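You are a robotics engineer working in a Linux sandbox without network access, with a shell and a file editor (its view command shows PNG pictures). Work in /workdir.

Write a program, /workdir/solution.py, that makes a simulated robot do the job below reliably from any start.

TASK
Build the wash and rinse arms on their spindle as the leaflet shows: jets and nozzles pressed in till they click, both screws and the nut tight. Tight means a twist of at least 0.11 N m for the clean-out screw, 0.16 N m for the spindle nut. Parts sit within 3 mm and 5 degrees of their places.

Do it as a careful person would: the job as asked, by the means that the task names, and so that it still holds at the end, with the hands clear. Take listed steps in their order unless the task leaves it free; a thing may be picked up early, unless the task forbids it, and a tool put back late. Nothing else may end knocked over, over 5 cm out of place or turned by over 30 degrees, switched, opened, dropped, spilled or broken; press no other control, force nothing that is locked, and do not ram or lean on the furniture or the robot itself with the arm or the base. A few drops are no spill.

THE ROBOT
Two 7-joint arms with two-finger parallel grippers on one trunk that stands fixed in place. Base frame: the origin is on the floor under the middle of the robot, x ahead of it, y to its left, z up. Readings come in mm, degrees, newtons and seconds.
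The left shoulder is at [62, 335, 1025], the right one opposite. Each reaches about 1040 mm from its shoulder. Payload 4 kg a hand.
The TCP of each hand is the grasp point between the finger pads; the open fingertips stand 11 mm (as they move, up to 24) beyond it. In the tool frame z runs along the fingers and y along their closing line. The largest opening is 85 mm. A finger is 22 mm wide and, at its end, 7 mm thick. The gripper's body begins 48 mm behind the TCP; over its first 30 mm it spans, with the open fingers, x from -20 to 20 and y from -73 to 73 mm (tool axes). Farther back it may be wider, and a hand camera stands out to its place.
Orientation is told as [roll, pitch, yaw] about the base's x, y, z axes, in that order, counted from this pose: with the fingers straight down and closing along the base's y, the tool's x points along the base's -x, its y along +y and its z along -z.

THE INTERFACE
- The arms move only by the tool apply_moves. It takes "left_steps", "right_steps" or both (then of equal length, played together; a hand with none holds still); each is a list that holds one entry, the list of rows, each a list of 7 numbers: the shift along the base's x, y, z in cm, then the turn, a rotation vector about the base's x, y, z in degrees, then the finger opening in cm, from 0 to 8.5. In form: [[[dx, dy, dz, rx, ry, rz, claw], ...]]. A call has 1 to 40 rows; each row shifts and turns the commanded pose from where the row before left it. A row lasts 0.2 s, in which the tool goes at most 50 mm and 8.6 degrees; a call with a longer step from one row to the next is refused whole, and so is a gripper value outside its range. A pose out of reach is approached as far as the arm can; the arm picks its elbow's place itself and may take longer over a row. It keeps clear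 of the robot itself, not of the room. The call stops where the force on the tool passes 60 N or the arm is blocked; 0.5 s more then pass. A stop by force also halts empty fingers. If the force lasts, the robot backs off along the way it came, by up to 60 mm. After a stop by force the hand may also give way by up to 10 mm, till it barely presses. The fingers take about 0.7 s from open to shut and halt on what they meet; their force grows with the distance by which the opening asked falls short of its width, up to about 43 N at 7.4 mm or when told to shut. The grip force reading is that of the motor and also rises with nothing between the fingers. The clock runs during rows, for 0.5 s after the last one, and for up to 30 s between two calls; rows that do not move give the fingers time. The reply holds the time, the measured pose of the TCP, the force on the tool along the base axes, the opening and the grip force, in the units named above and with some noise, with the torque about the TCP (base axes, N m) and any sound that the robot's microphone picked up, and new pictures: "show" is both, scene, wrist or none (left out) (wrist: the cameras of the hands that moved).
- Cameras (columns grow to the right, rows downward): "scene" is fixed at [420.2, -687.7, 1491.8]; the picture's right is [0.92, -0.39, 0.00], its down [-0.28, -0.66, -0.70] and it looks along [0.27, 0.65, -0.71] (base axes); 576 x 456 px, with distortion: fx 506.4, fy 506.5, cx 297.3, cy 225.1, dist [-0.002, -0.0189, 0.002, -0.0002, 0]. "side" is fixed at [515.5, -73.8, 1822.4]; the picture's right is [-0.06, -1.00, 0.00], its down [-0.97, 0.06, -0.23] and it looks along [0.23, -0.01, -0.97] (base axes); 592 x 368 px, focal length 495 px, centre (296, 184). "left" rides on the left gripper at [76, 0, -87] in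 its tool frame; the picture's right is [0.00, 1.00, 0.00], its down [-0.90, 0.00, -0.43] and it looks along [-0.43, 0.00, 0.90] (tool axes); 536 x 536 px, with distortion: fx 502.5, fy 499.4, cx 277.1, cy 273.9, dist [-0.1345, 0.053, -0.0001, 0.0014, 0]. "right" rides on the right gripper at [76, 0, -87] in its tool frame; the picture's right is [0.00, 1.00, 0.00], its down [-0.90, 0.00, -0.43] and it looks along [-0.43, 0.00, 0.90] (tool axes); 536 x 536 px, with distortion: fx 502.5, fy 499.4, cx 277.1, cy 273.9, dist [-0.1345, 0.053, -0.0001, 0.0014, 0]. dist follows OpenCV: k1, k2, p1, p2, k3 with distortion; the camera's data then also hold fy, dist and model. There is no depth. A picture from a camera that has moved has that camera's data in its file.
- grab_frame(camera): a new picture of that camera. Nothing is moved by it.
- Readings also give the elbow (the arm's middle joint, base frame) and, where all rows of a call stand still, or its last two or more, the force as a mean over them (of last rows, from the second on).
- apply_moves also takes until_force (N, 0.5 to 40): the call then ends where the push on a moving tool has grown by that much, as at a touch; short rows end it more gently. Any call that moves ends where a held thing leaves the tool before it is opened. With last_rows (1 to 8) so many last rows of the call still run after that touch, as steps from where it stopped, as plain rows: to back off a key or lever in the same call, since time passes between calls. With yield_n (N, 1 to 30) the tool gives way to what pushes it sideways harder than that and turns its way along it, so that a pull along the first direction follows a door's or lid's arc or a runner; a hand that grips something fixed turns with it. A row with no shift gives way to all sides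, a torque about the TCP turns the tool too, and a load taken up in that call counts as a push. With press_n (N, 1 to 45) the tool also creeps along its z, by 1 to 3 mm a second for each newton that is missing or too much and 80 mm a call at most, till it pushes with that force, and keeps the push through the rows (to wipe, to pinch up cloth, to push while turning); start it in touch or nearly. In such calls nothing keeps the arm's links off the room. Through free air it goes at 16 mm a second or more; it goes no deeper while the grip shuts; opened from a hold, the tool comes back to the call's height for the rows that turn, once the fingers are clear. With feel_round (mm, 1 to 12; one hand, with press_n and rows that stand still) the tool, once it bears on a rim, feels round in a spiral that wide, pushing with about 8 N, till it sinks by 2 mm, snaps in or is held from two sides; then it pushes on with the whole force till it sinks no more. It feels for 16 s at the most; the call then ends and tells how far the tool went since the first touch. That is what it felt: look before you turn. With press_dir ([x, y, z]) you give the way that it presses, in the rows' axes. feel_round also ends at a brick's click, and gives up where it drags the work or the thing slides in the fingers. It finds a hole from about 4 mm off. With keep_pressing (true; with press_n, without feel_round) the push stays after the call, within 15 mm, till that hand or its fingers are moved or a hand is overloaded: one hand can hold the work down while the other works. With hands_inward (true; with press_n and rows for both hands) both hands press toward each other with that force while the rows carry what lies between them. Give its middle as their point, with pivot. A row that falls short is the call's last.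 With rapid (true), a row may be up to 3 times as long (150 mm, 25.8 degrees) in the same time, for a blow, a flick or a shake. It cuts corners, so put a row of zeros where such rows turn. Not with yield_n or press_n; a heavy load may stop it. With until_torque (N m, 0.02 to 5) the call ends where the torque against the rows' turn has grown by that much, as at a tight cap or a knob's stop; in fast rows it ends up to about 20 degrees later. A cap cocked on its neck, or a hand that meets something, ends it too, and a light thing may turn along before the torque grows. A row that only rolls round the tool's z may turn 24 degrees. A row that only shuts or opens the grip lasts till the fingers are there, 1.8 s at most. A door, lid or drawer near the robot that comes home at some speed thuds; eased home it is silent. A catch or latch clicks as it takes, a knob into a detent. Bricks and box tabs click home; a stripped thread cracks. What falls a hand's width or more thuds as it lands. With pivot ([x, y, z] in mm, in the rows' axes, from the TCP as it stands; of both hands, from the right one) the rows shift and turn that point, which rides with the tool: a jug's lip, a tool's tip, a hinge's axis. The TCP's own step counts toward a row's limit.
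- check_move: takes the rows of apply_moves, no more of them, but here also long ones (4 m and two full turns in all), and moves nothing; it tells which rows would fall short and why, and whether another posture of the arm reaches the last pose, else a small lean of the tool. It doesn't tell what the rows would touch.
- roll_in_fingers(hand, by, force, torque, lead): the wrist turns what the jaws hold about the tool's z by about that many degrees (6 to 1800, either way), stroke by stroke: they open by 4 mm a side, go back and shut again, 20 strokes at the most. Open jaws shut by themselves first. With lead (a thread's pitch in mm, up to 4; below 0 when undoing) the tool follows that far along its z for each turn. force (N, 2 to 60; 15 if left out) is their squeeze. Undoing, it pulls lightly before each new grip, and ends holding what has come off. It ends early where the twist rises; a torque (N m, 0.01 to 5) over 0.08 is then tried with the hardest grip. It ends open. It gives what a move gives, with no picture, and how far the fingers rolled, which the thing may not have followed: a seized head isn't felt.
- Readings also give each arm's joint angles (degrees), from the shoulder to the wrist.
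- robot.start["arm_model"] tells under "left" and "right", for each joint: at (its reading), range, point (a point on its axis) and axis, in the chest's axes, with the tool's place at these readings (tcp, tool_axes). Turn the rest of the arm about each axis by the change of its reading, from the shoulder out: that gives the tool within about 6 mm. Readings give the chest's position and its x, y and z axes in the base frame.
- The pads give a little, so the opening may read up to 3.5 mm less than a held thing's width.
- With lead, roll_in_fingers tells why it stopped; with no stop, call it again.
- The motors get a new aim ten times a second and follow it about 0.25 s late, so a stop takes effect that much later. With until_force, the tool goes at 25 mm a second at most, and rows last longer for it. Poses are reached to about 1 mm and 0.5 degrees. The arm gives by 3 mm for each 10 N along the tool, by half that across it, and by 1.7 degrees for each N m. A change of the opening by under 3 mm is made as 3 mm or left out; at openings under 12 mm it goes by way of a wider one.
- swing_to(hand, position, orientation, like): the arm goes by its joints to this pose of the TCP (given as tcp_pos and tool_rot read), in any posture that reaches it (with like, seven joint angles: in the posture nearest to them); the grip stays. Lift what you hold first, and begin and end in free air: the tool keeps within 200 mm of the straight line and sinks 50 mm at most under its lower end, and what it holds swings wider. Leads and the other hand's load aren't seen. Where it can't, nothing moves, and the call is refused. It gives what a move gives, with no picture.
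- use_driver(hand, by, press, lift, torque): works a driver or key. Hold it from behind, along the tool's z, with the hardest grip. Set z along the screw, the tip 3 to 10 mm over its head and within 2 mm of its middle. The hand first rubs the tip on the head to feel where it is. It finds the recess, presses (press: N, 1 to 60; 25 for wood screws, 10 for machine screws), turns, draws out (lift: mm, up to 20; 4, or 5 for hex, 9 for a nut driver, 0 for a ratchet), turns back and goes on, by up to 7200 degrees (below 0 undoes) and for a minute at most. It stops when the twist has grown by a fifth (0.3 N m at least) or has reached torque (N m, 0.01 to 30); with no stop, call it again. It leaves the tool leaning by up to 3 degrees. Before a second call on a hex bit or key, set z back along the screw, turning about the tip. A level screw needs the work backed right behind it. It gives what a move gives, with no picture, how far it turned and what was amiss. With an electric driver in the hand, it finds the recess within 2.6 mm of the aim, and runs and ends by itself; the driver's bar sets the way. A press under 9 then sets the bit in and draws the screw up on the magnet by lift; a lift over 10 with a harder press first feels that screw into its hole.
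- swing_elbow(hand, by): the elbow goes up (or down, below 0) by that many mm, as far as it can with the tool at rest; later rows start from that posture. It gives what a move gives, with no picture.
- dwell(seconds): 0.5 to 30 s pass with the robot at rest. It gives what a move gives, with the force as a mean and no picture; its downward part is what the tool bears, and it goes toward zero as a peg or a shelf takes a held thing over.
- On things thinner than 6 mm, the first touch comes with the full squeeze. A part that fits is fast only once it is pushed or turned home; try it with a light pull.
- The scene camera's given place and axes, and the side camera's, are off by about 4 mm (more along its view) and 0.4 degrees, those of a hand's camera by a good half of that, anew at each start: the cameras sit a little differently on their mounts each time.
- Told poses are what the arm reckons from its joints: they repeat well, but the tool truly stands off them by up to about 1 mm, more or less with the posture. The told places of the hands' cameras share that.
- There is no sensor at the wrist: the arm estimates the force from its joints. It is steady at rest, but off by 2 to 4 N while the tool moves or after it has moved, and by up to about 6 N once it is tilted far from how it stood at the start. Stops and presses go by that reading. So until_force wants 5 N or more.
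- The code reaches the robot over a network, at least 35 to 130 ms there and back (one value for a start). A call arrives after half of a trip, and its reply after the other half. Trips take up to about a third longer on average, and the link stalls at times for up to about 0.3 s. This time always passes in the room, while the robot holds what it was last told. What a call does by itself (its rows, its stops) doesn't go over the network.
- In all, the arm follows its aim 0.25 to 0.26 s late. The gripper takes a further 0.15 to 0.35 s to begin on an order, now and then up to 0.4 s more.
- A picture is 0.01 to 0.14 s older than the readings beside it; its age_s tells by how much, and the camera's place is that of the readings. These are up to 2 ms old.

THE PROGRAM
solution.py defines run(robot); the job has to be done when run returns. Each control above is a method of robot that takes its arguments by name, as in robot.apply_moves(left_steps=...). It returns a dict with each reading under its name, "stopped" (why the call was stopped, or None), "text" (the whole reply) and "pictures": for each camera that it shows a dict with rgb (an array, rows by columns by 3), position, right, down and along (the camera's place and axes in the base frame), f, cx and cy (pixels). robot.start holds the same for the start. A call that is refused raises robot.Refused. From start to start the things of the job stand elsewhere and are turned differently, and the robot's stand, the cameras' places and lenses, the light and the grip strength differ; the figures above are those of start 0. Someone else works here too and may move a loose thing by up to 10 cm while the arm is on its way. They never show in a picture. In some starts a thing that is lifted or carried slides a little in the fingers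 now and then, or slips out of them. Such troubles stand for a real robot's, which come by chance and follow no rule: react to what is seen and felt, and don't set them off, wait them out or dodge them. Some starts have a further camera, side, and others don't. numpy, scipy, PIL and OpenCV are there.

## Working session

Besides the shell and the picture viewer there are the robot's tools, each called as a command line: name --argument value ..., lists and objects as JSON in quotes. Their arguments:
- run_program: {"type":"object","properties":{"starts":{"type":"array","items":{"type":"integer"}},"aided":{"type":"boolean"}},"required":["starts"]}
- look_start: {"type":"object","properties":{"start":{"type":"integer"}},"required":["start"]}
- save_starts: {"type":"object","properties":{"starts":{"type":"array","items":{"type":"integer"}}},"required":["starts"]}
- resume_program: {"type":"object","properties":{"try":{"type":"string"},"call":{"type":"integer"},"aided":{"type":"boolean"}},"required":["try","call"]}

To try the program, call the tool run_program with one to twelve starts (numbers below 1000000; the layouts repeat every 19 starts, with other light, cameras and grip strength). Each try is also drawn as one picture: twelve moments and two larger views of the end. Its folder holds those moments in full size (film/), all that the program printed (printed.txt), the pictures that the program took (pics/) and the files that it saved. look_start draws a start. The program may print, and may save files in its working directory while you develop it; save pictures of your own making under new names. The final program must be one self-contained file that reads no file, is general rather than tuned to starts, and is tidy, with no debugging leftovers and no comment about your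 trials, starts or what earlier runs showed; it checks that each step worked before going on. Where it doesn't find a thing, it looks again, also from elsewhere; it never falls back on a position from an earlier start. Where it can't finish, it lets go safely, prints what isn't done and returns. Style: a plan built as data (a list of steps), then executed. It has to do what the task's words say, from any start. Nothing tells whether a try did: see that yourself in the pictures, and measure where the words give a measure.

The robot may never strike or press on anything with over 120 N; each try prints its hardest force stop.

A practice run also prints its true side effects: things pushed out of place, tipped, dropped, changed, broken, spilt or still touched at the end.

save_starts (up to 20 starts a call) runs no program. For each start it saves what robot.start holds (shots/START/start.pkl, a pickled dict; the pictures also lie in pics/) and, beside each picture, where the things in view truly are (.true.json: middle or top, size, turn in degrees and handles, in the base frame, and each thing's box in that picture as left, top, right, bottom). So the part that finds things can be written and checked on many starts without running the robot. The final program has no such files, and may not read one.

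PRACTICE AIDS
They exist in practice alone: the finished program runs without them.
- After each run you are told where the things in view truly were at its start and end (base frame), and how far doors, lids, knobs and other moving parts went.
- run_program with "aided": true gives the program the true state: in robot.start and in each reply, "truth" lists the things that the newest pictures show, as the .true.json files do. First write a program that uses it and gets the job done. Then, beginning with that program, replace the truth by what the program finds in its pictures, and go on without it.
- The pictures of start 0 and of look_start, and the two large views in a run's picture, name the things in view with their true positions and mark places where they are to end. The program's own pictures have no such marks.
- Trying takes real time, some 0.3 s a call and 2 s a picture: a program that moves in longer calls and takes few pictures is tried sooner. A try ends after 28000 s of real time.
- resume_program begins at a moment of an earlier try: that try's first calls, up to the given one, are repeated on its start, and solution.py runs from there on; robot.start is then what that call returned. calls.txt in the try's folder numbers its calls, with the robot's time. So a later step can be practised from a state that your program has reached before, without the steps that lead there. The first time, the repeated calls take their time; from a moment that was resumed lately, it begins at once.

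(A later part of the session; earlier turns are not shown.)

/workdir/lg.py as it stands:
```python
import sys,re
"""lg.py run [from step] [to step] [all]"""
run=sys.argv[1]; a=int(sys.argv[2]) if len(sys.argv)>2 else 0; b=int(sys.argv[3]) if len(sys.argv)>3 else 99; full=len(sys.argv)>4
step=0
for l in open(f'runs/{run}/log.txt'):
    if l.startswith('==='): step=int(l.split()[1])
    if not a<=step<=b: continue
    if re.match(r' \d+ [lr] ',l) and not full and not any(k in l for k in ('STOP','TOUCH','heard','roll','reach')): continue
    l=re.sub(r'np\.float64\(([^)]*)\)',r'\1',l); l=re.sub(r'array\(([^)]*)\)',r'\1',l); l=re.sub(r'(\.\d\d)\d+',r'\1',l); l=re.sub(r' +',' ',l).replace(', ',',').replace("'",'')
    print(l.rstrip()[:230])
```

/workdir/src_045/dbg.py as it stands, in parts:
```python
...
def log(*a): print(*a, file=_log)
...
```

run_program --starts '[320,321,322,323,324,325,326,327,328,329,330,331]' --aided true

```text
start 320: the program ran to its end; ended at 1521 s after 855 calls; force stops 0; side effects: none; picture: runs/046_start320/film.png
truly, at the start (base frame, mm): spindle stand middle [733.0, -50.0, 820.0], turned -109.0 degrees; thrust washer middle [627.0, 379.0, 752.0], turned -86.0 degrees; bearing bush middle [631.0, 321.0, 765.0], turned -86.0 degrees; wash arm middle [788.0, 277.0, 764.0], turned -86.0 degrees; arm spacer middle [634.0, 267.0, 759.0], turned -86.0 degrees; rinse arm middle [714.0, 272.0, 760.0], turned -86.0 degrees; top washer middle [638.0, 213.0, 752.0], turned -86.0 degrees; clean-out screw middle [790.0, -420.0, 765.0], turned -90.0 degrees; clean-out screw middle [725.0, -420.0, 765.0], turned -90.0 degrees; wash jet middle [790.0, -265.0, 759.0], turned -90.0 degrees; wash jet middle [790.0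, -315.0, 759.0], turned -90.0 degrees; wash jet middle [790.0, -365.0, 759.0], turned -90.0 degrees; wash jet middle [725.0, -265.0, 759.0], turned -90.0 degrees; wash jet middle [725.0, -315.0, 759.0], turned -90.0 degrees; wash jet middle [725.0, -365.0, 759.0], turned -90.0 degrees; rinse nozzle middle [660.0, -265.0, 758.0], turned -90.0 degrees
truly, at the end (base frame, mm): spindle stand middle [733.0, -49.0, 820.0], turned -109.0 degrees; thrust washer middle [733.0, -49.0, 790.0], turned -67.0 degrees; bearing bush middle [733.0, -49.0, 812.0], turned -39.0 degrees; wash arm middle [733.0, -50.0, 811.0], turned -109.0 degrees; arm spacer middle [734.0, -49.0, 840.0], turned -117.0 degrees; rinse arm middle [733.0, -50.0, 863.0], turned 72.0 degrees; top washer middle [733.0, -50.0, 879.0], turned 110.0 degrees; clean-out screw middle [692.0, -169.0, 827.0], turned -22.0 degrees; clean-out screw middle [775.0, 69.0, 827.0], turned 159.0 degrees; wash jet middle [719.0, -91.0, 824.0], turned -21.0 degrees; wash jet middle [766.0, 45.0, 824.0], turned 156.0 degrees; wash jet middle [757.0, 18.0, 824.0], turned 156.0 degrees; wash jet middle [748.0, -8.0, 824.0], turned 157.0 degrees; wash jet middle [710.0, -118.0, 824.0], turned -22.0 degrees; wash jet middle [701.0, -144.0, 824.0], turned -22.0 degrees; rinse nozzle middle [715.0, -104.0, 875.0], turned -116.0 degrees
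The arms are built.

start 321: the program ran to its end; ended at 1510 s after 849 calls; force stops 0; side effects: none; picture: runs/046_start321/film.png
truly, at the start (base frame, mm): spindle stand middle [749.0, -112.0, 820.0], turned -81.0 degrees; thrust washer middle [686.0, 386.0, 752.0], turned -108.0 degrees; bearing bush middle [668.0, 331.0, 765.0], turned -108.0 degrees; wash arm middle [798.0, 232.0, 764.0], turned -108.0 degrees; arm spacer middle [652.0, 280.0, 759.0], turned -108.0 degrees; rinse arm middle [728.0, 255.0, 760.0], turned -108.0 degrees; top washer middle [635.0, 229.0, 752.0], turned -108.0 degrees; clean-out screw middle [790.0, -420.0, 765.0], turned -90.0 degrees; clean-out screw middle [725.0, -420.0, 765.0], turned -90.0 degrees; wash jet middle [790.0, -265.0, 759.0], turned -90.0 degrees; wash jet middle [790.0, -315.0, 759.0], turned -90.0 degrees; wash jet middle [790.0, -365.0, 759.0], turned -90.0 degrees; wash jet middle [725.0, -265.0, 759.0], turned -90.0 degrees; wash jet middle [725.0, -315.0, 759.0], turned -90.0 degrees; wash jet middle [725.0, -365.0, 759.0], turned -90.0 degrees; rinse nozzle middle [660.0, -265.0, 758.0], turned -90.0 degrees
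truly, at the end (base frame, mm): spindle stand middle [749.0, -112.0, 820.0], turned -81.0 degrees; thrust washer middle [749.0, -112.0, 790.0], turned -82.0 degrees; bearing bush middle [749.0, -112.0, 812.0], turned -62.0 degrees; wash arm middle [750.0, -112.0, 811.0], turned 101.0 degrees; arm spacer middle [749.0, -112.0, 840.0], turned -149.0 degrees; rinse arm middle [750.0, -112.0, 863.0], turned 101.0 degrees; top washer middle [750.0, -112.0, 879.0], turned -61.0 degrees; clean-out screw middle [773.0, -236.0, 827.0], turned 9.0 degrees; clean-out screw middle [726.0, 12.0, 827.0], turned -171.0 degrees; wash jet middle [731.0, -14.0, 824.0], turned -174.0 degrees; wash jet middle [736.0, -41.0, 824.0], turned -174.0 degrees; wash jet middle [758.0, -155.0, 824.0], turned 8.0 degrees; wash jet middle [741.0, -69.0, 824.0], turned -173.0 degrees; wash jet middle [763.0, -183.0, 824.0], turned 10.0 degrees; wash jet middle [768.0, -210.0, 824.0], turned 10.0 degrees; rinse nozzle middle [739.0, -55.0, 875.0], turned 88.0 degrees
The arms are built.

start 322: the program ran to its end; ended at 2054 s after 1105 calls; force stops 0; side effects: none; picture: runs/046_start322/film.png
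truly, at the start (base frame, mm): spindle stand middle [714.0, -90.0, 820.0], turned -82.0 degrees; thrust washer middle [747.0, 394.0, 752.0], turned -117.0 degrees; bearing bush middle [721.0, 342.0, 765.0], turned -117.0 degrees; wash arm middle [835.0, 225.0, 764.0], turned -117.0 degrees; arm spacer middle [697.0, 293.0, 759.0], turned -117.0 degrees; rinse arm middle [769.0, 258.0, 760.0], turned -117.0 degrees; top washer middle [673.0, 245.0, 752.0], turned -117.0 degrees; clean-out screw middle [790.0, -420.0, 765.0], turned -90.0 degrees; clean-out screw middle [725.0, -420.0, 765.0], turned -90.0 degrees; wash jet middle [790.0, -265.0, 759.0], turned -90.0 degrees; wash jet middle [790.0, -315.0, 759.0], turned -90.0 degrees; wash jet middle [790.0, -365.0, 759.0], turned -90.0 degrees; wash jet middle [725.0, -265.0, 759.0], turned -90.0 degrees; wash jet middle [725.0, -315.0, 759.0], turned -90.0 degrees; wash jet middle [725.0, -365.0, 759.0], turned -90.0 degrees; rinse nozzle middle [660.0, -265.0, 758.0], turned -90.0 degrees
truly, at the end (base frame, mm): spindle stand middle [710.0, -91.0, 820.0], turned -85.0 degrees; thrust washer middle [710.0, -91.0, 790.0], turned -98.0 degrees; bearing bush middle [710.0, -91.0, 812.0], turned -98.0 degrees; wash arm middle [710.0, -91.0, 811.0], turned 98.0 degrees; arm spacer middle [710.0, -91.0, 840.0], turned -153.0 degrees; rinse arm middle [710.0, -91.0, 863.0], turned 28.0 degrees; top washer middle [710.0, -91.0, 879.0], turned -145.0 degrees; clean-out screw middle [728.0, -216.0, 827.0], turned 6.0 degrees; clean-out screw middle [692.0, 33.0, 827.0], turned -175.0 degrees; wash jet middle [717.0, -135.0, 824.0], turned 5.0 degrees; wash jet middle [696.0, 8.0, 824.0], turned -175.0 degrees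; wash jet middle [700.0, -20.0, 824.0], turned -174.0 degrees; wash jet middle [704.0, -48.0, 824.0], turned -174.0 degrees; wash jet middle [721.0, -163.0, 824.0], turned 5.0 degrees; wash jet middle [725.0, -190.0, 824.0], turned 6.0 degrees; rinse nozzle middle [611.0, -144.0, 874.0], turned -167.0 degrees
Stopped at 33, because the arms do not line up.
Stopped, because the arms do not line up. Not done:

start 323: the program ran to its end; ended at 1457 s after 831 calls; force stops 0; side effects: none; picture: runs/046_start323/film.png
truly, at the start (base frame, mm): spindle stand middle [719.0, -73.0, 820.0], turned -85.0 degrees; thrust washer middle [633.0, 357.0, 752.0], turned -90.0 degrees; bearing bush middle [634.0, 299.0, 765.0], turned -90.0 degrees; wash arm middle [788.0, 246.0, 764.0], turned -90.0 degrees; arm spacer middle [634.0, 245.0, 759.0], turned -90.0 degrees; rinse arm middle [714.0, 245.0, 760.0], turned -90.0 degrees; top washer middle [634.0, 191.0, 752.0], turned -90.0 degrees; clean-out screw middle [790.0, -420.0, 765.0], turned -90.0 degrees; clean-out screw middle [725.0, -420.0, 765.0], turned -90.0 degrees; wash jet middle [790.0, -265.0, 759.0], turned -90.0 degrees; wash jet middle [790.0, -315.0, 759.0], turned -90.0 degrees; wash jet middle [790.0, -365.0, 759.0], turned -90.0 degrees; wash jet middle [725.0, -265.0, 759.0], turned -90.0 degrees; wash jet middle [725.0, -315.0, 759.0], turned -90.0 degrees; wash jet middle [725.0, -365.0, 759.0], turned -90.0 degrees; rinse nozzle middle [660.0, -265.0, 758.0], turned -90.0 degrees
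truly, at the end (base frame, mm): spindle stand middle [719.0, -73.0, 820.0], turned -85.0 degrees; thrust washer middle [719.0, -73.0, 790.0], turned -78.0 degrees; wash arm middle [719.0, -73.0, 811.0], turned -85.0 degrees; arm spacer middle [719.0, -73.0, 840.0], turned -124.0 degrees; rinse arm middle [719.0, -73.0, 863.0], turned -86.0 degrees; top washer middle [719.0, -73.0, 879.0], turned -52.0 degrees; clean-out screw middle [731.0, -199.0, 827.0], turned 3.0 degrees; clean-out screw middle [707.0, 52.0, 827.0], turned -177.0 degrees; wash jet middle [710.0, 26.0, 824.0], turned -173.0 degrees; wash jet middle [712.0, -2.0, 824.0], turned -177.0 degrees; wash jet middle [723.0, -117.0, 824.0], turned 4.0 degrees; wash jet middle [715.0, -30.0, 824.0], turned -177.0 degrees; wash jet middle [726.0, -145.0, 824.0], turned 4.0 degrees; wash jet middle [728.0, -173.0, 824.0], turned 4.0 degrees; rinse nozzle middle [728.0, -185.0, 874.0], turned -100.0 degrees; rinse nozzle middle [711.0, 39.0, 874.0], turned 83.0 degrees
The arms are built.

start 324: the program ran to its end; ended at 1551 s after 870 calls; force stops 0; side effects: none; picture: runs/046_start324/film.png
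truly, at the start (base frame, mm): spindle stand middle [752.0, -86.0, 820.0], turned -55.0 degrees; thrust washer middle [613.0, 324.0, 752.0], turned -81.0 degrees; bearing bush middle [622.0, 267.0, 765.0], turned -81.0 degrees; wash arm middle [783.0, 237.0, 764.0], turned -81.0 degrees; arm spacer middle [631.0, 213.0, 759.0], turned -81.0 degrees; rinse arm middle [710.0, 226.0, 760.0], turned -81.0 degrees; top washer middle [639.0, 160.0, 752.0], turned -81.0 degrees; clean-out screw middle [790.0, -420.0, 765.0], turned -90.0 degrees; clean-out screw middle [725.0, -420.0, 765.0], turned -90.0 degrees; wash jet middle [790.0, -265.0, 759.0], turned -90.0 degrees; wash jet middle [790.0, -315.0, 759.0], turned -90.0 degrees; wash jet middle [790.0, -365.0, 759.0], turned -90.0 degrees; wash jet middle [725.0, -265.0, 759.0], turned -90.0 degrees; wash jet middle [725.0, -315.0, 759.0], turned -90.0 degrees; wash jet middle [725.0, -365.0, 759.0], turned -90.0 degrees; rinse nozzle middle [660.0, -265.0, 758.0], turned -90.0 degrees
truly, at the end (base frame, mm): spindle stand middle [752.0, -86.0, 820.0], turned -55.0 degrees; wash arm middle [753.0, -85.0, 811.0], turned 124.0 degrees; arm spacer middle [752.0, -85.0, 840.0], turned -119.0 degrees; rinse arm middle [753.0, -85.0, 863.0], turned 125.0 degrees; top washer middle [752.0, -85.0, 879.0], turned 173.0 degrees; clean-out screw middle [682.0, 20.0, 827.0], turned -149.0 degrees; clean-out screw middle [823.0, -189.0, 827.0], turned 33.0 degrees; wash jet middle [728.0, -48.0, 824.0], turned -149.0 degrees; wash jet middle [793.0, -145.0, 824.0], turned 29.0 degrees; wash jet middle [808.0, -168.0, 824.0], turned 29.0 degrees; wash jet middle [777.0, -121.0, 824.0], turned 29.0 degrees; wash jet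 middle [712.0, -25.0, 824.0], turned -146.0 degrees; wash jet middle [697.0, -2.0, 824.0], turned -147.0 degrees; rinse nozzle middle [786.0, -133.0, 874.0], turned -68.0 degrees; rinse nozzle middle [816.0, -178.0, 874.0], turned -71.0 degrees; rinse nozzle middle [689.0, 7.0, 874.0], turned 108.0 degrees
The arms are built.

start 325: the program ran to its end; ended at 1474 s after 809 calls; force stops 0; side effects: none; picture: runs/046_start325/film.png
truly, at the start (base frame, mm): spindle stand middle [712.0, -83.0, 820.0], turned -56.0 degrees; thrust washer middle [653.0, 344.0, 752.0], turned -92.0 degrees; bearing bush middle [651.0, 286.0, 765.0], turned -92.0 degrees; wash arm middle [803.0, 226.0, 764.0], turned -92.0 degrees; arm spacer middle [649.0, 232.0, 759.0], turned -92.0 degrees; rinse arm middle [729.0, 229.0, 760.0], turned -92.0 degrees; top washer middle [647.0, 178.0, 752.0], turned -92.0 degrees; clean-out screw middle [790.0, -420.0, 765.0], turned -90.0 degrees; clean-out screw middle [725.0, -420.0, 765.0], turned -90.0 degrees; wash jet middle [790.0, -265.0, 759.0], turned -90.0 degrees; wash jet middle [790.0, -315.0, 759.0], turned -90.0 degrees; wash jet middle [790.0, -365.0, 759.0], turned -90.0 degrees; wash jet middle [725.0, -265.0, 759.0], turned -90.0 degrees; wash jet middle [725.0, -315.0, 759.0], turned -90.0 degrees; wash jet middle [725.0, -365.0, 759.0], turned -90.0 degrees; rinse nozzle middle [660.0, -265.0, 758.0], turned -90.0 degrees
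truly, at the end (base frame, mm): spindle stand middle [712.0, -83.0, 820.0], turned -57.0 degrees; thrust washer middle [712.0, -83.0, 790.0], turned -78.0 degrees; bearing bush middle [712.0, -82.0, 812.0], turned -52.0 degrees; wash arm middle [713.0, -82.0, 811.0], turned 124.0 degrees; arm spacer middle [712.0, -82.0, 840.0], turned -115.0 degrees; rinse arm middle [713.0, -83.0, 863.0], turned -57.0 degrees; top washer middle [713.0, -83.0, 879.0], turned -28.0 degrees; clean-out screw middle [643.0, 23.0, 827.0], turned -149.0 degrees; clean-out screw middle [783.0, -187.0, 827.0], turned 31.0 degrees; wash jet middle [768.0, -165.0, 824.0], turned 31.0 degrees; wash jet middle [753.0, -142.0, 824.0], turned 31.0 degrees; wash jet middle [688.0, -46.0, 824.0], turned -150.0 degrees; wash jet middle [737.0, -119.0, 824.0], turned 31.0 degrees; wash jet middle [673.0, -22.0, 824.0], turned -148.0 degrees; wash jet middle [657.0, 1.0, 824.0], turned -148.0 degrees; rinse nozzle middle [774.0, -176.0, 874.0], turned -71.0 degrees
The arms are built.

start 326: the program ran to its end; ended at 1511 s after 848 calls; force stops 0; side effects: none; picture: runs/046_start326/film.png
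truly, at the start (base frame, mm): spindle stand middle [729.0, -85.0, 820.0], turned -83.0 degrees; thrust washer middle [658.0, 345.0, 752.0], turned -90.0 degrees; bearing bush middle [657.0, 287.0, 765.0], turned -90.0 degrees; wash arm middle [811.0, 232.0, 764.0], turned -90.0 degrees; arm spacer middle [657.0, 233.0, 759.0], turned -90.0 degrees; rinse arm middle [737.0, 233.0, 760.0], turned -90.0 degrees; top washer middle [657.0, 179.0, 752.0], turned -90.0 degrees; clean-out screw middle [790.0, -420.0, 765.0], turned -90.0 degrees; clean-out screw middle [725.0, -420.0, 765.0], turned -90.0 degrees; wash jet middle [790.0, -265.0, 759.0], turned -90.0 degrees; wash jet middle [790.0, -315.0, 759.0], turned -90.0 degrees; wash jet middle [790.0, -365.0, 759.0], turned -90.0 degrees; wash jet middle [725.0, -265.0, 759.0], turned -90.0 degrees; wash jet middle [725.0, -315.0, 759.0], turned -90.0 degrees; wash jet middle [725.0, -365.0, 759.0], turned -90.0 degrees; rinse nozzle middle [660.0, -265.0, 758.0], turned -90.0 degrees
truly, at the end (base frame, mm): spindle stand middle [729.0, -85.0, 820.0], turned -84.0 degrees; thrust washer middle [729.0, -85.0, 790.0], turned -82.0 degrees; bearing bush middle [729.0, -85.0, 812.0], turned -67.0 degrees; wash arm middle [729.0, -85.0, 811.0], turned -82.0 degrees; arm spacer middle [729.0, -85.0, 840.0], turned -126.0 degrees; rinse arm middle [729.0, -85.0, 863.0], turned -82.0 degrees; top washer middle [729.0, -85.0, 879.0], turned -48.0 degrees; clean-out screw middle [712.0, 40.0, 827.0], turned -174.0 degrees; clean-out screw middle [746.0, -210.0, 827.0], turned 6.0 degrees; wash jet middle [735.0, -129.0, 824.0], turned 5.0 degrees; wash jet middle [719.0, -14.0, 824.0], turned -173.0 degrees; wash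 jet middle [716.0, 14.0, 824.0], turned -175.0 degrees; wash jet middle [723.0, -42.0, 824.0], turned -176.0 degrees; wash jet middle [739.0, -157.0, 824.0], turned 8.0 degrees; wash jet middle [743.0, -184.0, 824.0], turned 8.0 degrees; rinse nozzle middle [744.0, -196.0, 874.0], turned -97.0 degrees
The arms are built.

start 327: the program ran to its end; ended at 1433 s after 815 calls; force stops 0; side effects: none; picture: runs/046_start327/film.png
truly, at the start (base frame, mm): spindle stand middle [709.0, -49.0, 820.0], turned -106.0 degrees; thrust washer middle [635.0, 357.0, 752.0], turned -79.0 degrees; bearing bush middle [646.0, 300.0, 765.0], turned -79.0 degrees; wash arm middle [807.0, 276.0, 764.0], turned -79.0 degrees; arm spacer middle [656.0, 247.0, 759.0], turned -79.0 degrees; rinse arm middle [735.0, 262.0, 760.0], turned -79.0 degrees; top washer middle [666.0, 194.0, 752.0], turned -79.0 degrees; clean-out screw middle [790.0, -420.0, 765.0], turned -90.0 degrees; clean-out screw middle [725.0, -420.0, 765.0], turned -90.0 degrees; wash jet middle [790.0, -265.0, 759.0], turned -90.0 degrees; wash jet middle [790.0, -315.0, 759.0], turned -90.0 degrees; wash jet middle [790.0, -365.0, 759.0], turned -90.0 degrees; wash jet middle [725.0, -265.0, 759.0], turned -90.0 degrees; wash jet middle [725.0, -315.0, 759.0], turned -90.0 degrees; wash jet middle [725.0, -365.0, 759.0], turned -90.0 degrees; rinse nozzle middle [660.0, -265.0, 758.0], turned -90.0 degrees
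truly, at the end (base frame, mm): spindle stand middle [709.0, -49.0, 820.0], turned -106.0 degrees; thrust washer middle [709.0, -48.0, 790.0], turned -65.0 degrees; bearing bush middle [709.0, -49.0, 812.0], turned -45.0 degrees; wash arm middle [709.0, -49.0, 811.0], turned -106.0 degrees; arm spacer middle [709.0, -49.0, 840.0], turned -109.0 degrees; rinse arm middle [709.0, -49.0, 863.0], turned -106.0 degrees; top washer middle [709.0, -49.0, 879.0], turned -61.0 degrees; clean-out screw middle [675.0, -170.0, 827.0], turned -18.0 degrees; clean-out screw middle [744.0, 72.0, 827.0], turned 162.0 degrees; wash jet middle [697.0, -92.0, 824.0], turned -19.0 degrees; wash jet middle [729.0, 20.0, 824.0], turned 162.0 degrees; wash jet middle [737.0, 47.0, 824.0], turned 161.0 degrees; wash jet middle [721.0, -7.0, 824.0], turned 162.0 degrees; wash jet middle [690.0, -119.0, 824.0], turned -18.0 degrees; wash jet middle [682.0, -145.0, 824.0], turned -19.0 degrees; rinse nozzle middle [679.0, -157.0, 874.0], turned -115.0 degrees
The arms are built.

start 328: the program ran to its end; ended at 1419 s after 800 calls; force stops 0; side effects: none; picture: runs/046_start328/film.png
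truly, at the start (base frame, mm): spindle stand middle [727.0, -63.0, 820.0], turned -77.0 degrees; thrust washer middle [676.0, 336.0, 752.0], turned -96.0 degrees; bearing bush middle [670.0, 279.0, 765.0], turned -96.0 degrees; wash arm middle [818.0, 209.0, 764.0], turned -96.0 degrees; arm spacer middle [665.0, 225.0, 759.0], turned -96.0 degrees; rinse arm middle [745.0, 217.0, 760.0], turned -96.0 degrees; top washer middle [659.0, 171.0, 752.0], turned -96.0 degrees; clean-out screw middle [790.0, -420.0, 765.0], turned -90.0 degrees; clean-out screw middle [725.0, -420.0, 765.0], turned -90.0 degrees; wash jet middle [790.0, -265.0, 759.0], turned -90.0 degrees; wash jet middle [790.0, -315.0, 759.0], turned -90.0 degrees; wash jet middle [790.0, -365.0, 759.0], turned -90.0 degrees; wash jet middle [725.0, -265.0, 759.0], turned -90.0 degrees; wash jet middle [725.0, -315.0, 759.0], turned -90.0 degrees; wash jet middle [725.0, -365.0, 759.0], turned -90.0 degrees; rinse nozzle middle [660.0, -265.0, 758.0], turned -90.0 degrees
truly, at the end (base frame, mm): spindle stand middle [727.0, -63.0, 820.0], turned -77.0 degrees; thrust washer middle [727.0, -63.0, 790.0], turned -79.0 degrees; bearing bush middle [727.0, -63.0, 812.0], turned -79.0 degrees; wash arm middle [728.0, -63.0, 811.0], turned -76.0 degrees; arm spacer middle [727.0, -63.0, 840.0], turned -129.0 degrees; rinse arm middle [728.0, -63.0, 863.0], turned -76.0 degrees; top washer middle [728.0, -63.0, 879.0], turned -47.0 degrees; clean-out screw middle [758.0, -186.0, 827.0], turned 12.0 degrees; clean-out screw middle [698.0, 59.0, 827.0], turned -168.0 degrees; wash jet middle [704.0, 34.0, 824.0], turned -161.0 degrees; wash jet middle [711.0, 6.0, 824.0], turned -167.0 degrees; wash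 jet middle [739.0, -106.0, 824.0], turned 11.0 degrees; wash jet middle [718.0, -21.0, 824.0], turned -168.0 degrees; wash jet middle [745.0, -133.0, 824.0], turned 13.0 degrees; wash jet middle [752.0, -161.0, 824.0], turned 12.0 degrees; rinse nozzle middle [714.0, -7.0, 874.0], turned 95.0 degrees
The arms are built.

start 329: the program ran to its end; ended at 1520 s after 858 calls; force stops 0; side effects: none; picture: runs/046_start329/film.png
truly, at the start (base frame, mm): spindle stand middle [707.0, -62.0, 820.0], turned -64.0 degrees; thrust washer middle [651.0, 373.0, 752.0], turned -83.0 degrees; bearing bush middle [658.0, 315.0, 765.0], turned -83.0 degrees; wash arm middle [818.0, 281.0, 764.0], turned -83.0 degrees; arm spacer middle [665.0, 262.0, 759.0], turned -83.0 degrees; rinse arm middle [744.0, 271.0, 760.0], turned -83.0 degrees; top washer middle [671.0, 208.0, 752.0], turned -83.0 degrees; clean-out screw middle [790.0, -420.0, 765.0], turned -90.0 degrees; clean-out screw middle [725.0, -420.0, 765.0], turned -90.0 degrees; wash jet middle [790.0, -265.0, 759.0], turned -90.0 degrees; wash jet middle [790.0, -315.0, 759.0], turned -90.0 degrees; wash jet middle [790.0, -365.0, 759.0], turned -90.0 degrees; wash jet middle [725.0, -265.0, 759.0], turned -90.0 degrees; wash jet middle [725.0, -315.0, 759.0], turned -90.0 degrees; wash jet middle [725.0, -365.0, 759.0], turned -90.0 degrees; rinse nozzle middle [660.0, -265.0, 758.0], turned -90.0 degrees
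truly, at the end (base frame, mm): spindle stand middle [707.0, -62.0, 820.0], turned -64.0 degrees; thrust washer middle [707.0, -62.0, 790.0], turned -67.0 degrees; bearing bush middle [708.0, -62.0, 812.0], turned -48.0 degrees; wash arm middle [708.0, -62.0, 811.0], turned -63.0 degrees; arm spacer middle [707.0, -62.0, 840.0], turned -114.0 degrees; rinse arm middle [708.0, -62.0, 863.0], turned -63.0 degrees; top washer middle [708.0, -62.0, 879.0], turned -24.0 degrees; clean-out screw middle [764.0, -175.0, 827.0], turned 24.0 degrees; clean-out screw middle [652.0, 51.0, 827.0], turned -156.0 degrees; wash jet middle [663.0, 28.0, 824.0], turned -157.0 degrees; wash jet middle [676.0, 3.0, 824.0], turned -157.0 degrees; wash jet middle [728.0, -101.0, 824.0], turned 23.0 degrees; wash jet middle [753.0, -151.0, 824.0], turned 23.0 degrees; wash jet middle [740.0, -126.0, 824.0], turned 23.0 degrees; wash jet middle [688.0, -22.0, 824.0], turned -157.0 degrees; rinse nozzle middle [758.0, -162.0, 874.0], turned -77.0 degrees
The arms are built.

start 330: the program ran to its end; ended at 1405 s after 796 calls; force stops 0; side effects: none; picture: runs/046_start330/film.png
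truly, at the start (base frame, mm): spindle stand middle [724.0, -69.0, 820.0], turned -81.0 degrees; thrust washer middle [651.0, 385.0, 752.0], turned -102.0 degrees; bearing bush middle [639.0, 329.0, 765.0], turned -102.0 degrees; wash arm middle [778.0, 243.0, 764.0], turned -102.0 degrees; arm spacer middle [627.0, 276.0, 759.0], turned -102.0 degrees; rinse arm middle [705.0, 259.0, 760.0], turned -102.0 degrees; top washer middle [615.0, 223.0, 752.0], turned -102.0 degrees; clean-out screw middle [790.0, -420.0, 765.0], turned -90.0 degrees; clean-out screw middle [725.0, -420.0, 765.0], turned -90.0 degrees; wash jet middle [790.0, -265.0, 759.0], turned -90.0 degrees; wash jet middle [790.0, -315.0, 759.0], turned -90.0 degrees; wash jet middle [790.0, -365.0, 759.0], turned -90.0 degrees; wash jet middle [725.0, -265.0, 759.0], turned -90.0 degrees; wash jet middle [725.0, -315.0, 759.0], turned -90.0 degrees; wash jet middle [725.0, -365.0, 759.0], turned -90.0 degrees; rinse nozzle middle [660.0, -265.0, 758.0], turned -90.0 degrees
truly, at the end (base frame, mm): spindle stand middle [724.0, -69.0, 820.0], turned -81.0 degrees; thrust washer middle [725.0, -69.0, 790.0], turned -97.0 degrees; bearing bush middle [725.0, -70.0, 812.0], turned -77.0 degrees; wash arm middle [725.0, -69.0, 811.0], turned 98.0 degrees; arm spacer middle [725.0, -70.0, 840.0], turned -138.0 degrees; rinse arm middle [725.0, -69.0, 863.0], turned -81.0 degrees; top washer middle [725.0, -69.0, 879.0], turned 119.0 degrees; clean-out screw middle [707.0, 55.0, 827.0], turned -175.0 degrees; clean-out screw middle [743.0, -194.0, 827.0], turned 6.0 degrees; wash jet middle [732.0, -113.0, 824.0], turned 6.0 degrees; wash jet middle [715.0, 2.0, 824.0], turned -174.0 degrees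; wash jet middle [711.0, 30.0, 824.0], turned -174.0 degrees; wash jet middle [719.0, -26.0, 824.0], turned -174.0 degrees; wash jet middle [736.0, -141.0, 824.0], turned 8.0 degrees; wash jet middle [740.0, -168.0, 824.0], turned 7.0 degrees; rinse nozzle middle [708.0, 41.0, 874.0], turned 85.0 degrees
The arms are built.

start 331: the program ran to its end; ended at 1415 s after 789 calls; force stops 0; side effects: none; picture: runs/046_start331/film.png
truly, at the start (base frame, mm): spindle stand middle [735.0, -54.0, 820.0], turned -77.0 degrees; thrust washer middle [643.0, 348.0, 752.0], turned -94.0 degrees; bearing bush middle [639.0, 290.0, 765.0], turned -94.0 degrees; wash arm middle [788.0, 225.0, 764.0], turned -94.0 degrees; arm spacer middle [635.0, 236.0, 759.0], turned -94.0 degrees; rinse arm middle [714.0, 230.0, 760.0], turned -94.0 degrees; top washer middle [631.0, 183.0, 752.0], turned -94.0 degrees; clean-out screw middle [790.0, -420.0, 765.0], turned -90.0 degrees; clean-out screw middle [725.0, -420.0, 765.0], turned -90.0 degrees; wash jet middle [790.0, -265.0, 759.0], turned -90.0 degrees; wash jet middle [790.0, -315.0, 759.0], turned -90.0 degrees; wash jet middle [790.0, -365.0, 759.0], turned -90.0 degrees; wash jet middle [725.0, -265.0, 759.0], turned -90.0 degrees; wash jet middle [725.0, -315.0, 759.0], turned -90.0 degrees; wash jet middle [725.0, -365.0, 759.0], turned -90.0 degrees; rinse nozzle middle [660.0, -265.0, 758.0], turned -90.0 degrees
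truly, at the end (base frame, mm): spindle stand middle [735.0, -54.0, 820.0], turned -77.0 degrees; wash arm middle [736.0, -55.0, 811.0], turned -76.0 degrees; arm spacer middle [735.0, -54.0, 840.0], turned -104.0 degrees; rinse arm middle [735.0, -54.0, 863.0], turned -76.0 degrees; top washer middle [735.0, -54.0, 879.0], turned -46.0 degrees; clean-out screw middle [765.0, -177.0, 827.0], turned 13.0 degrees; clean-out screw middle [706.0, 68.0, 827.0], turned -169.0 degrees; wash jet middle [746.0, -98.0, 824.0], turned 11.0 degrees; wash jet middle [719.0, 15.0, 824.0], turned -168.0 degrees; wash jet middle [712.0, 42.0, 824.0], turned -169.0 degrees; wash jet middle [726.0, -12.0, 824.0], turned -169.0 degrees; wash jet middle [753.0, -125.0, 824.0], turned 13.0 degrees; wash jet middle [759.0, -152.0, 824.0], turned 9.0 degrees; rinse nozzle middle [722.0, 2.0, 874.0], turned 94.0 degrees; rinse nozzle middle [709.0, 55.0, 874.0], turned 92.0 degrees; rinse nozzle middle [762.0, -163.0, 874.0], turned -88.0 degrees
The arms are built.
```

```bash
cd /workdir; grep -H TROUBLE runs/046*/log.txt | cut -c1-200; python lg.py 046_start322 33 33 | grep -v "TRUE spindle" | cut -c1-170 | head -64
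```

```text
runs/046_start322/log.txt:TROUBLE the arms do not line up
runs/046_start322/log.txt:TROUBLE the arms do not line up
runs/046_start322/log.txt:TROUBLE the arms do not line up
runs/046_start322/log.txt:TROUBLE the arms do not line up
runs/046_start322/log.txt:TROUBLE the arms do not line up
runs/046_start322/log.txt:TROUBLE the arms do not line up
runs/046_start327/log.txt:TROUBLE the wash arm has slipped out of the fingers
=== 33 line up the arms call 773 t=1339.0
plate [710.2 -90.1 786. ] -84.7 0.5
arm rinse arm -159.1 0.33 expected -156.1
 TRUE rinse arm [710.0,-91.0,863.0] 21.0 0 [851.0,875.0]
plate [710.3 -90.3 786. ] -84.8 0.46
arm rinse arm -230.7 0.42 expected -228.5
 TRUE rinse arm [710.0,-91.0,863.0] -51.0 0 [851.0,875.0]
arm wash arm 380.7 0.33 expected 383.7
 TRUE wash arm [710.0,-91.0,811.0] 21.0 0 [795.0,828.0]
plate [710.4 -90.1 786. ] -84.9 0.45
arm rinse arm -229.7 0.42 expected -230.7
 TRUE rinse arm [710.0,-91.0,863.0] -50.0 0 [851.0,875.0]
arm wash arm 458.5 0.3 expected 455.2
 TRUE wash arm [710.0,-91.0,811.0] 98.0 0 [795.0,828.0]
plate [710.2 -90. 786. ] -84.8 0.46
arm rinse arm -151.7 0.37 expected -155.2
 TRUE rinse arm [710.0,-91.0,863.0] 28.0 0 [851.0,875.0]
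arm wash arm 458.4 0.32 expected 458.5
 TRUE wash arm [710.0,-91.0,811.0] 98.0 0 [795.0,828.0]
plate [710.2 -90.3 786. ] -84.7 0.45
arm rinse arm -151.8 0.37 expected -151.7
 TRUE rinse arm [710.0,-91.0,863.0] 28.0 0 [851.0,875.0]
arm wash arm 458.5 0.32 expected 455.2
 TRUE wash arm [710.0,-91.0,811.0] 98.0 0 [795.0,828.0]
plate [710.2 -89.9 786. ] -84.7 0.45
arm rinse arm -151.8 0.37 expected -151.8
 TRUE rinse arm [710.0,-91.0,863.0] 28.0 0 [851.0,875.0]
arm wash arm 458.4 0.33 expected 455.3
 TRUE wash arm [710.0,-91.0,811.0] 98.0 0 [795.0,828.0]
plate [710.2 -90.5 786. ] -84.8 0.46
arm rinse arm -151.8 0.37 expected -151.8
 TRUE rinse arm [710.0,-91.0,863.0] 28.0 0 [851.0,875.0]
arm wash arm 458.4 0.33 expected 455.3
 TRUE wash arm [710.0,-91.0,811.0] 98.0 0 [795.0,828.0]
plate [710. -90.1 786. ] -84.8 0.45
arm rinse arm -151.8 0.37 expected -151.8
 TRUE rinse arm [710.0,-91.0,863.0] 28.0 0 [851.0,875.0]
arm wash arm 458.4 0.33 expected 455.2
 TRUE wash arm [710.0,-91.0,811.0] 98.0 0 [795.0,828.0]
plate [710.4 -90. 786. ] -84.8 0.46
arm rinse arm -151.8 0.37 expected -151.8
 TRUE rinse arm [710.0,-91.0,863.0] 28.0 0 [851.0,875.0]
arm wash arm 458.4 0.33 expected 455.2
 TRUE wash arm [710.0,-91.0,811.0] 98.0 0 [795.0,828.0]
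plate [710.3 -90. 786. ] -84.8 0.45
arm rinse arm -151.8 0.37 expected -151.8
 TRUE rinse arm [710.0,-91.0,863.0] 28.0 0 [851.0,875.0]
arm wash arm 458.5 0.32 expected 455.2
 TRUE wash arm [710.0,-91.0,811.0] 98.0 0 [795.0,828.0]
TROUBLE the arms do not line up
plate [710.2 -90.1 786. ] -84.8 0.45
arm rinse arm -151.8 0.37 expected -151.8
 TRUE rinse arm [710.0,-91.0,863.0] 28.0 0 [851.0,875.0]
arm wash arm 458.3 0.32 expected 458.5
 TRUE wash arm [710.0,-91.0,811.0] 98.0 0 [795.0,828.0]
plate [710.2 -90.1 786. ] -84.8 0.46
arm rinse arm -151.8 0.37 expected -151.8
 TRUE rinse arm [710.0,-91.0,863.0] 28.0 0 [851.0,875.0]
arm wash arm 458.4 0.33 expected 455.2
 TRUE wash arm [710.0,-91.0,811.0] 98.0 0 [795.0,828.0]
plate [710.3 -90.2 786. ] -84.8 0.45
arm rinse arm -151.8 0.37 expected -151.8
 TRUE rinse arm [710.0,-91.0,863.0] 28.0 0 [851.0,875.0]
arm wash arm 458.4 0.33 expected 455.2
```

View /workdir/runs/046_start322/film.png

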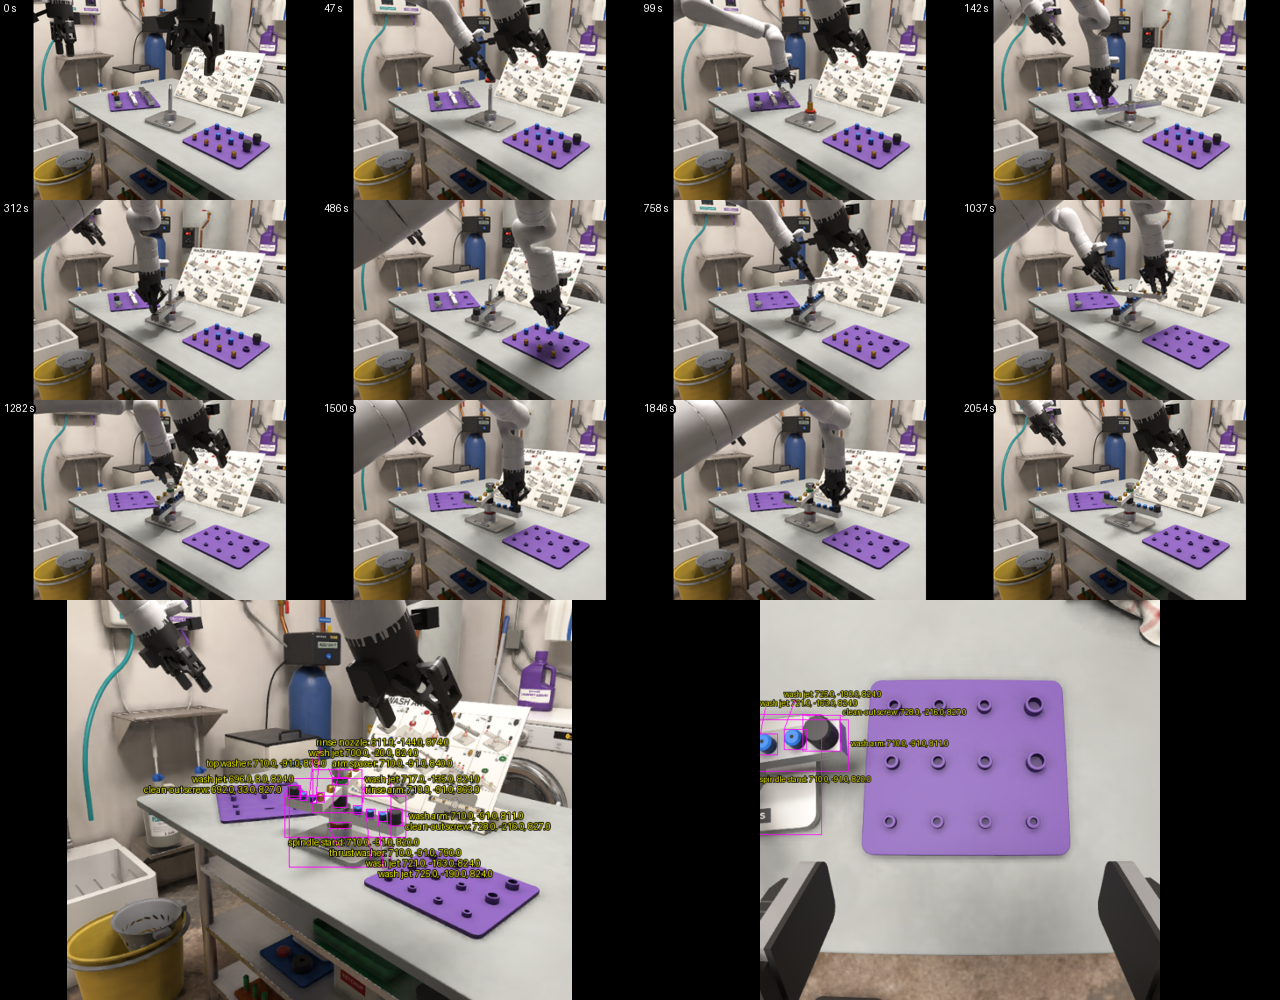

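```bash
cd /workdir && python lg.py 046_start322 33 33 all | grep -v TRUE | cut -c1-170 | sed -n 38,62p; python lg.py 046_start322 1 33 | grep -E "^===|TRUE spindle" | awk '/^===/{s=$2} /TRUE/{k=$4" "$5; if(k!=p) print s, k; p=k}'; python - <<'E'
import glob,re,numpy as np
# small and large pushes: asked vs. achieved
R=[]
for f in sorted(glob.glob('runs/04[256]*/log.txt')):
    step=None;last={}
    for l in open(f):
        if l.startswith('==='): step=int(l.split()[1])
        m=re.match(r'arm (wash|rinse) arm (\S+) \S+ expected (\S+)',l)
        if m:
            a,e=float(m[2]),float(m[3])
            if m[1] in last and step==33 and '322' not in f:
                asked=(e-last[m[1]]+90)%180-90; err=(a-e+90)%180-90
                if abs(asked)>2: R.append((m[1],round(asked,1),round(float(err*np.sign(asked)),1)))
            last[m[1]]=a
for k in ('wash','rinse'): print(k,sorted((a,e) for n,a,e in R if n==k))
E
```

```text
 803 r 1 [655.4,-112.3,1035.1] [-0.2,34.9,-159.7] F[0.4,1.8,0.3] Tz-0.02 w85.2 t1408.8/2749
plate [710.2 -90.3 786. ] -84.7 0.45
arm rinse arm -151.8 0.37 expected -151.7
arm wash arm 458.5 0.32 expected 455.2
 805 r 5 [765.6,-175.6,939.3] [0.2,10.1,-159.1] F[-0.6,1.9,0.2] Tz0.0 w0.0 t1412.3/2754
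 806 r 21 {until_force: 9} [765.3,-175.5,836.0] [0.2,10.0,-159.1] F[-0.4,2.0,0.8] Tz-0.11 w0.0 t1417.1/2758
 807 r 8 {until_force: 14} [750.3,-183.8,835.5] [0.2,10.1,-159.1] F[0.4,2.4,-0.1] Tz-0.02 w0.0 t1419.2/2760
 808 r 8 [754.2,-181.7,945.6] [0.2,10.1,-159.1] F[-0.8,-0.2,-1.5] Tz0.04 w0.0 t1421.5/2762
 809 r 6 [655.7,-112.4,1035.3] [-0.3,35.1,-159.8] F[-0.2,2.2,-0.5] Tz-0.18 w84.9 t1423.8/2764
 810 r 1 [655.8,-112.2,1034.8] [-0.3,35.0,-159.8] F[-0.2,2.3,-0.6] Tz-0.18 w84.9 t1424.6/2764
plate [710.2 -89.9 786. ] -84.7 0.45
arm rinse arm -151.8 0.37 expected -151.8
arm wash arm 458.4 0.33 expected 455.3
 812 r 5 [765.5,-175.9,938.3] [-0.1,9.9,-159.6] F[-1.6,2.5,-0.5] Tz-0.09 w0.0 t1428.2/2769
 813 r 21 {until_force: 9} [765.3,-175.4,834.9] [-0.2,9.9,-159.6] F[0.0,2.8,0.6] Tz-0.01 w0.0 t1432.9/2773
 814 r 8 {until_force: 14} [750.2,-183.8,836.5] [-0.2,9.9,-159.6] F[0.1,2.5,-1.4] Tz-0.04 w0.0 t1435.1/2775
 815 r 7 [754.9,-181.4,945.4] [-0.2,9.9,-159.5] F[-0.8,1.5,-1.1] Tz-0.04 w0.0 t1437.0/2777
 816 r 6 [655.6,-112.4,1034.9] [0.3,35.0,-158.9] F[0.6,2.4,-0.6] Tz-0.02 w85.2 t1439.4/2779
 817 r 1 [655.8,-112.6,1034.8] [0.3,34.9,-158.9] F[0.5,2.4,-0.5] Tz-0.02 w85.2 t1440.2/2779
plate [710.2 -90.5 786. ] -84.8 0.46
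arm rinse arm -151.8 0.37 expected -151.8
arm wash arm 458.4 0.33 expected 455.3
 819 r 5 [764.7,-175.9,938.5] [0.1,9.9,-159.5] F[-0.2,2.2,0.5] Tz-0.05 w0.0 t1443.6/2784
 820 r 21 {until_force: 9} [765.2,-175.8,835.6] [0.1,9.9,-159.5] F[-1.3,1.3,0.5] Tz-0.21 w0.0 t1448.3/2787
 821 r 8 {until_force: 14} [749.6,-183.1,835.9] [0.1,10.0,-159.5] F[0.3,1.1,0.5] Tz0.05 w0.0 t1450.5/2789
3 [714.0,-90.0,820.0] -82.0
33 [710.0,-91.0,820.0] -85.0
wash [(-89.2, 0.4), (-81.9, -0.3), (-80.9, -0.1), (-77.2, 0.8), (-72.0, 0.3), (-54.7, 0.5), (37.7, 0.3), (45.6, -0.2), (47.0, 0.3), (55.3, 1.0), (55.8, 0.5), (56.8, -0.3), (59.4, 0.4), (71.6, 0.4), (73.3, -0.1), (73.9, 1.0), (75.0, -0.1), (76.8, 0.1), (77.7, 0.1), (77.7, 0.4), (77.8, 1.4), (78.0, 0.7), (80.4, 0.9), (82.1, -0.1), (82.8, 0.0), (84.6, 0.9), (89.7, 0.6)]
rinse [(-89.7, 1.4), (-89.1, 1.0), (-85.2, 0.3), (-84.4, 1.2), (-83.7, 1.1), (-80.3, 1.5), (-79.9, 0.6), (-79.8, 0.5), (-75.2, 0.7), (-75.0, 2.1), (-74.7, 0.3), (-73.7, 0.1), (-71.7, 2.6), (-71.6, -0.3), (-71.6, 0.6), (-71.5, 0.3), (-70.6, 0.6), (-70.3, 0.3), (-70.2, 0.1), (-69.4, 0.4), (-69.3, 0.4), (-69.0, 0.8), (-68.7, -0.4), (-68.5, 0.6), (-68.2, -0.4), (-67.8, -0.2), (-65.8, 0.3), (-62.6, -0.2), (-62.6, 1.2), (-50.6, 0.5), (-34.9, -0.2), (-32.6, -0.2), (-31.6, -0.4), (-31.6, -0.4), (-27.9, 0.8), (-25.0, 0.2), (-16.8, -0.6), (-14.5, -0.9), (23.2, 0.6), (31.9, -0.4), (31.9, 0.5), (33.2, -0.2), (60.3, 0.6), (62.6, 0.3), (63.3, 2.8), (63.7, 2.4), (65.7, 0.3), (66.5, 1.7), (67.9, 0.3), (67.9, 0.4), (68.5, 1.2), (68.6, 0.9), (68.9, 0.4), (69.1, 0.6), (69.3, 0.5), (69.3, 1.4), (69.4, -0.3), (69.4, 0.1), (70.0, -0.5), (70.0, 0.9), (70.2, 1.0), (70.3, 0.2), (70.7, 0.1), (70.7, 0.6), (71.3, 0.5), (71.6, 2.4), (71.7, 0.1), (73.2, 2.1), (73.3, 2.9), (73.8, 1.3), (73.9, 2.3), (75.0, 1.4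), (76.1, 1.9), (76.6, 2.5), (78.3, 1.6), (80.0, 1.2)]
```

```bash
cd /workdir && python lg.py 046_start322 31 32 all | grep -E "until_torque|^spindle|nut entered" | tail -7 | cut -c1-130; python lg.py 046_start322 31 31 | grep -E "^spindle"; python - <<'E'
import glob,re,numpy as np
E={'survey':[], 'placed':[]}
for f in sorted(glob.glob('runs/04[256]*/log.txt')):
    tip=None;step=0;rot=[]
    for l in open(f):
        if l.startswith('==='): step=int(l.split()[1])
        n=[float(x) for x in re.findall(r'-?\d+\.?\d*',l)]
        if l.startswith('spindle'): tip=np.array(n[5:7])
        if l.startswith('plate') and tip is not None:
            E['placed' if step in (3,5,7,19,21,30) else 'survey'].append((round(float(np.hypot(*(n[:2]-tip))),1),step,f[14:17]))
            if step in (30,33): rot.append(n[3])
    if len(rot)>1: print(round(rot[1]-rot[0],1),end=' ')
print()
for k,v in E.items():
    d=np.array([x[0] for x in v if x[2]!='322' or x[1]!=33]); print(k,len(d),np.percentile(d,[50,90,99,100]),[x for x in sorted(v)[::-1] if x[2]!='322'][:6])
E
```

```text
 746 l 14 {until_torque: 0.6} [713.2,-85.8,921.2] [-0.2,35.3,92.2] F[-2.4,0.6,3.6] Tz0.37 w33.6 t1296.2/2529
 750 l 14 {until_torque: 0.6} [710.4,-90.4,920.3] [0.3,34.8,-172.5] F[-2.6,-1.5,-1.2] Tz-0.27 w33.6 t1304.0/2542 STOP e grew by th
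 754 l 14 {until_torque: 0.6} [711.1,-89.8,920.3] [0.2,35.4,178.2] F[-1.4,-1.4,0.0] Tz-0.19 w33.6 t1308.8/2553 STOP e grew by the 
 758 l 14 {until_torque: 0.6} [709.6,-90.6,919.7] [0.1,35.1,-171.9] F[-2.4,-0.7,0.2] Tz-0.09 w33.6 t1313.8/2564 STOP e grew by the
 762 l 14 {until_torque: 0.6} [712.1,-89.8,919.8] [-0.4,35.7,168.9] F[0.2,-2.2,-0.7] Tz-0.05 w33.6 t1319.3/2576 STOP e grew by the
 766 l 14 {until_torque: 0.6} [709.6,-91.7,919.8] [0.0,35.6,140.8] F[-2.1,-2.2,0.4] Tz0.01 w33.6 t1327.3/2596 STOP e grew by the a
 770 l 14 {until_torque: 0.6} [710.5,-91.0,919.6] [0.4,35.3,-173.8] F[-1.6,-1.0,0.2] Tz-0.06 w33.6 t1333.5/2607 STOP e grew by the
spindle [713.6 -90.7 786. ] -81.8 0.42 [713.7 -90.31 900. ] 0.48
0.1 0.2 -0.2 -0.4 0.1 -0.4 0.1 -0.1 0.3 -0.3 0.2 0.4 -0.1 0.0 0.1 0.0 0.2 -0.1 -3.1 -0.1 0.0 0.0 0.1 -0.2 -0.1 -0.2 0.0 -0.1 
survey 476 [1.4  2.4  3.25 3.5 ] [(3.5, 10, '311'), (3.5, 8, '309'), (3.4, 33, '305'), (3.4, 15, '305'), (3.4, 8, '311'), (3.2, 28, '305')]
placed 173 [0.7  1.48 2.   2.  ] [(2.0, 21, '323'), (2.0, 19, '323'), (2.0, 3, '323'), (1.8, 5, '323'), (1.8, 3, '320'), (1.7, 30, '323')]
```

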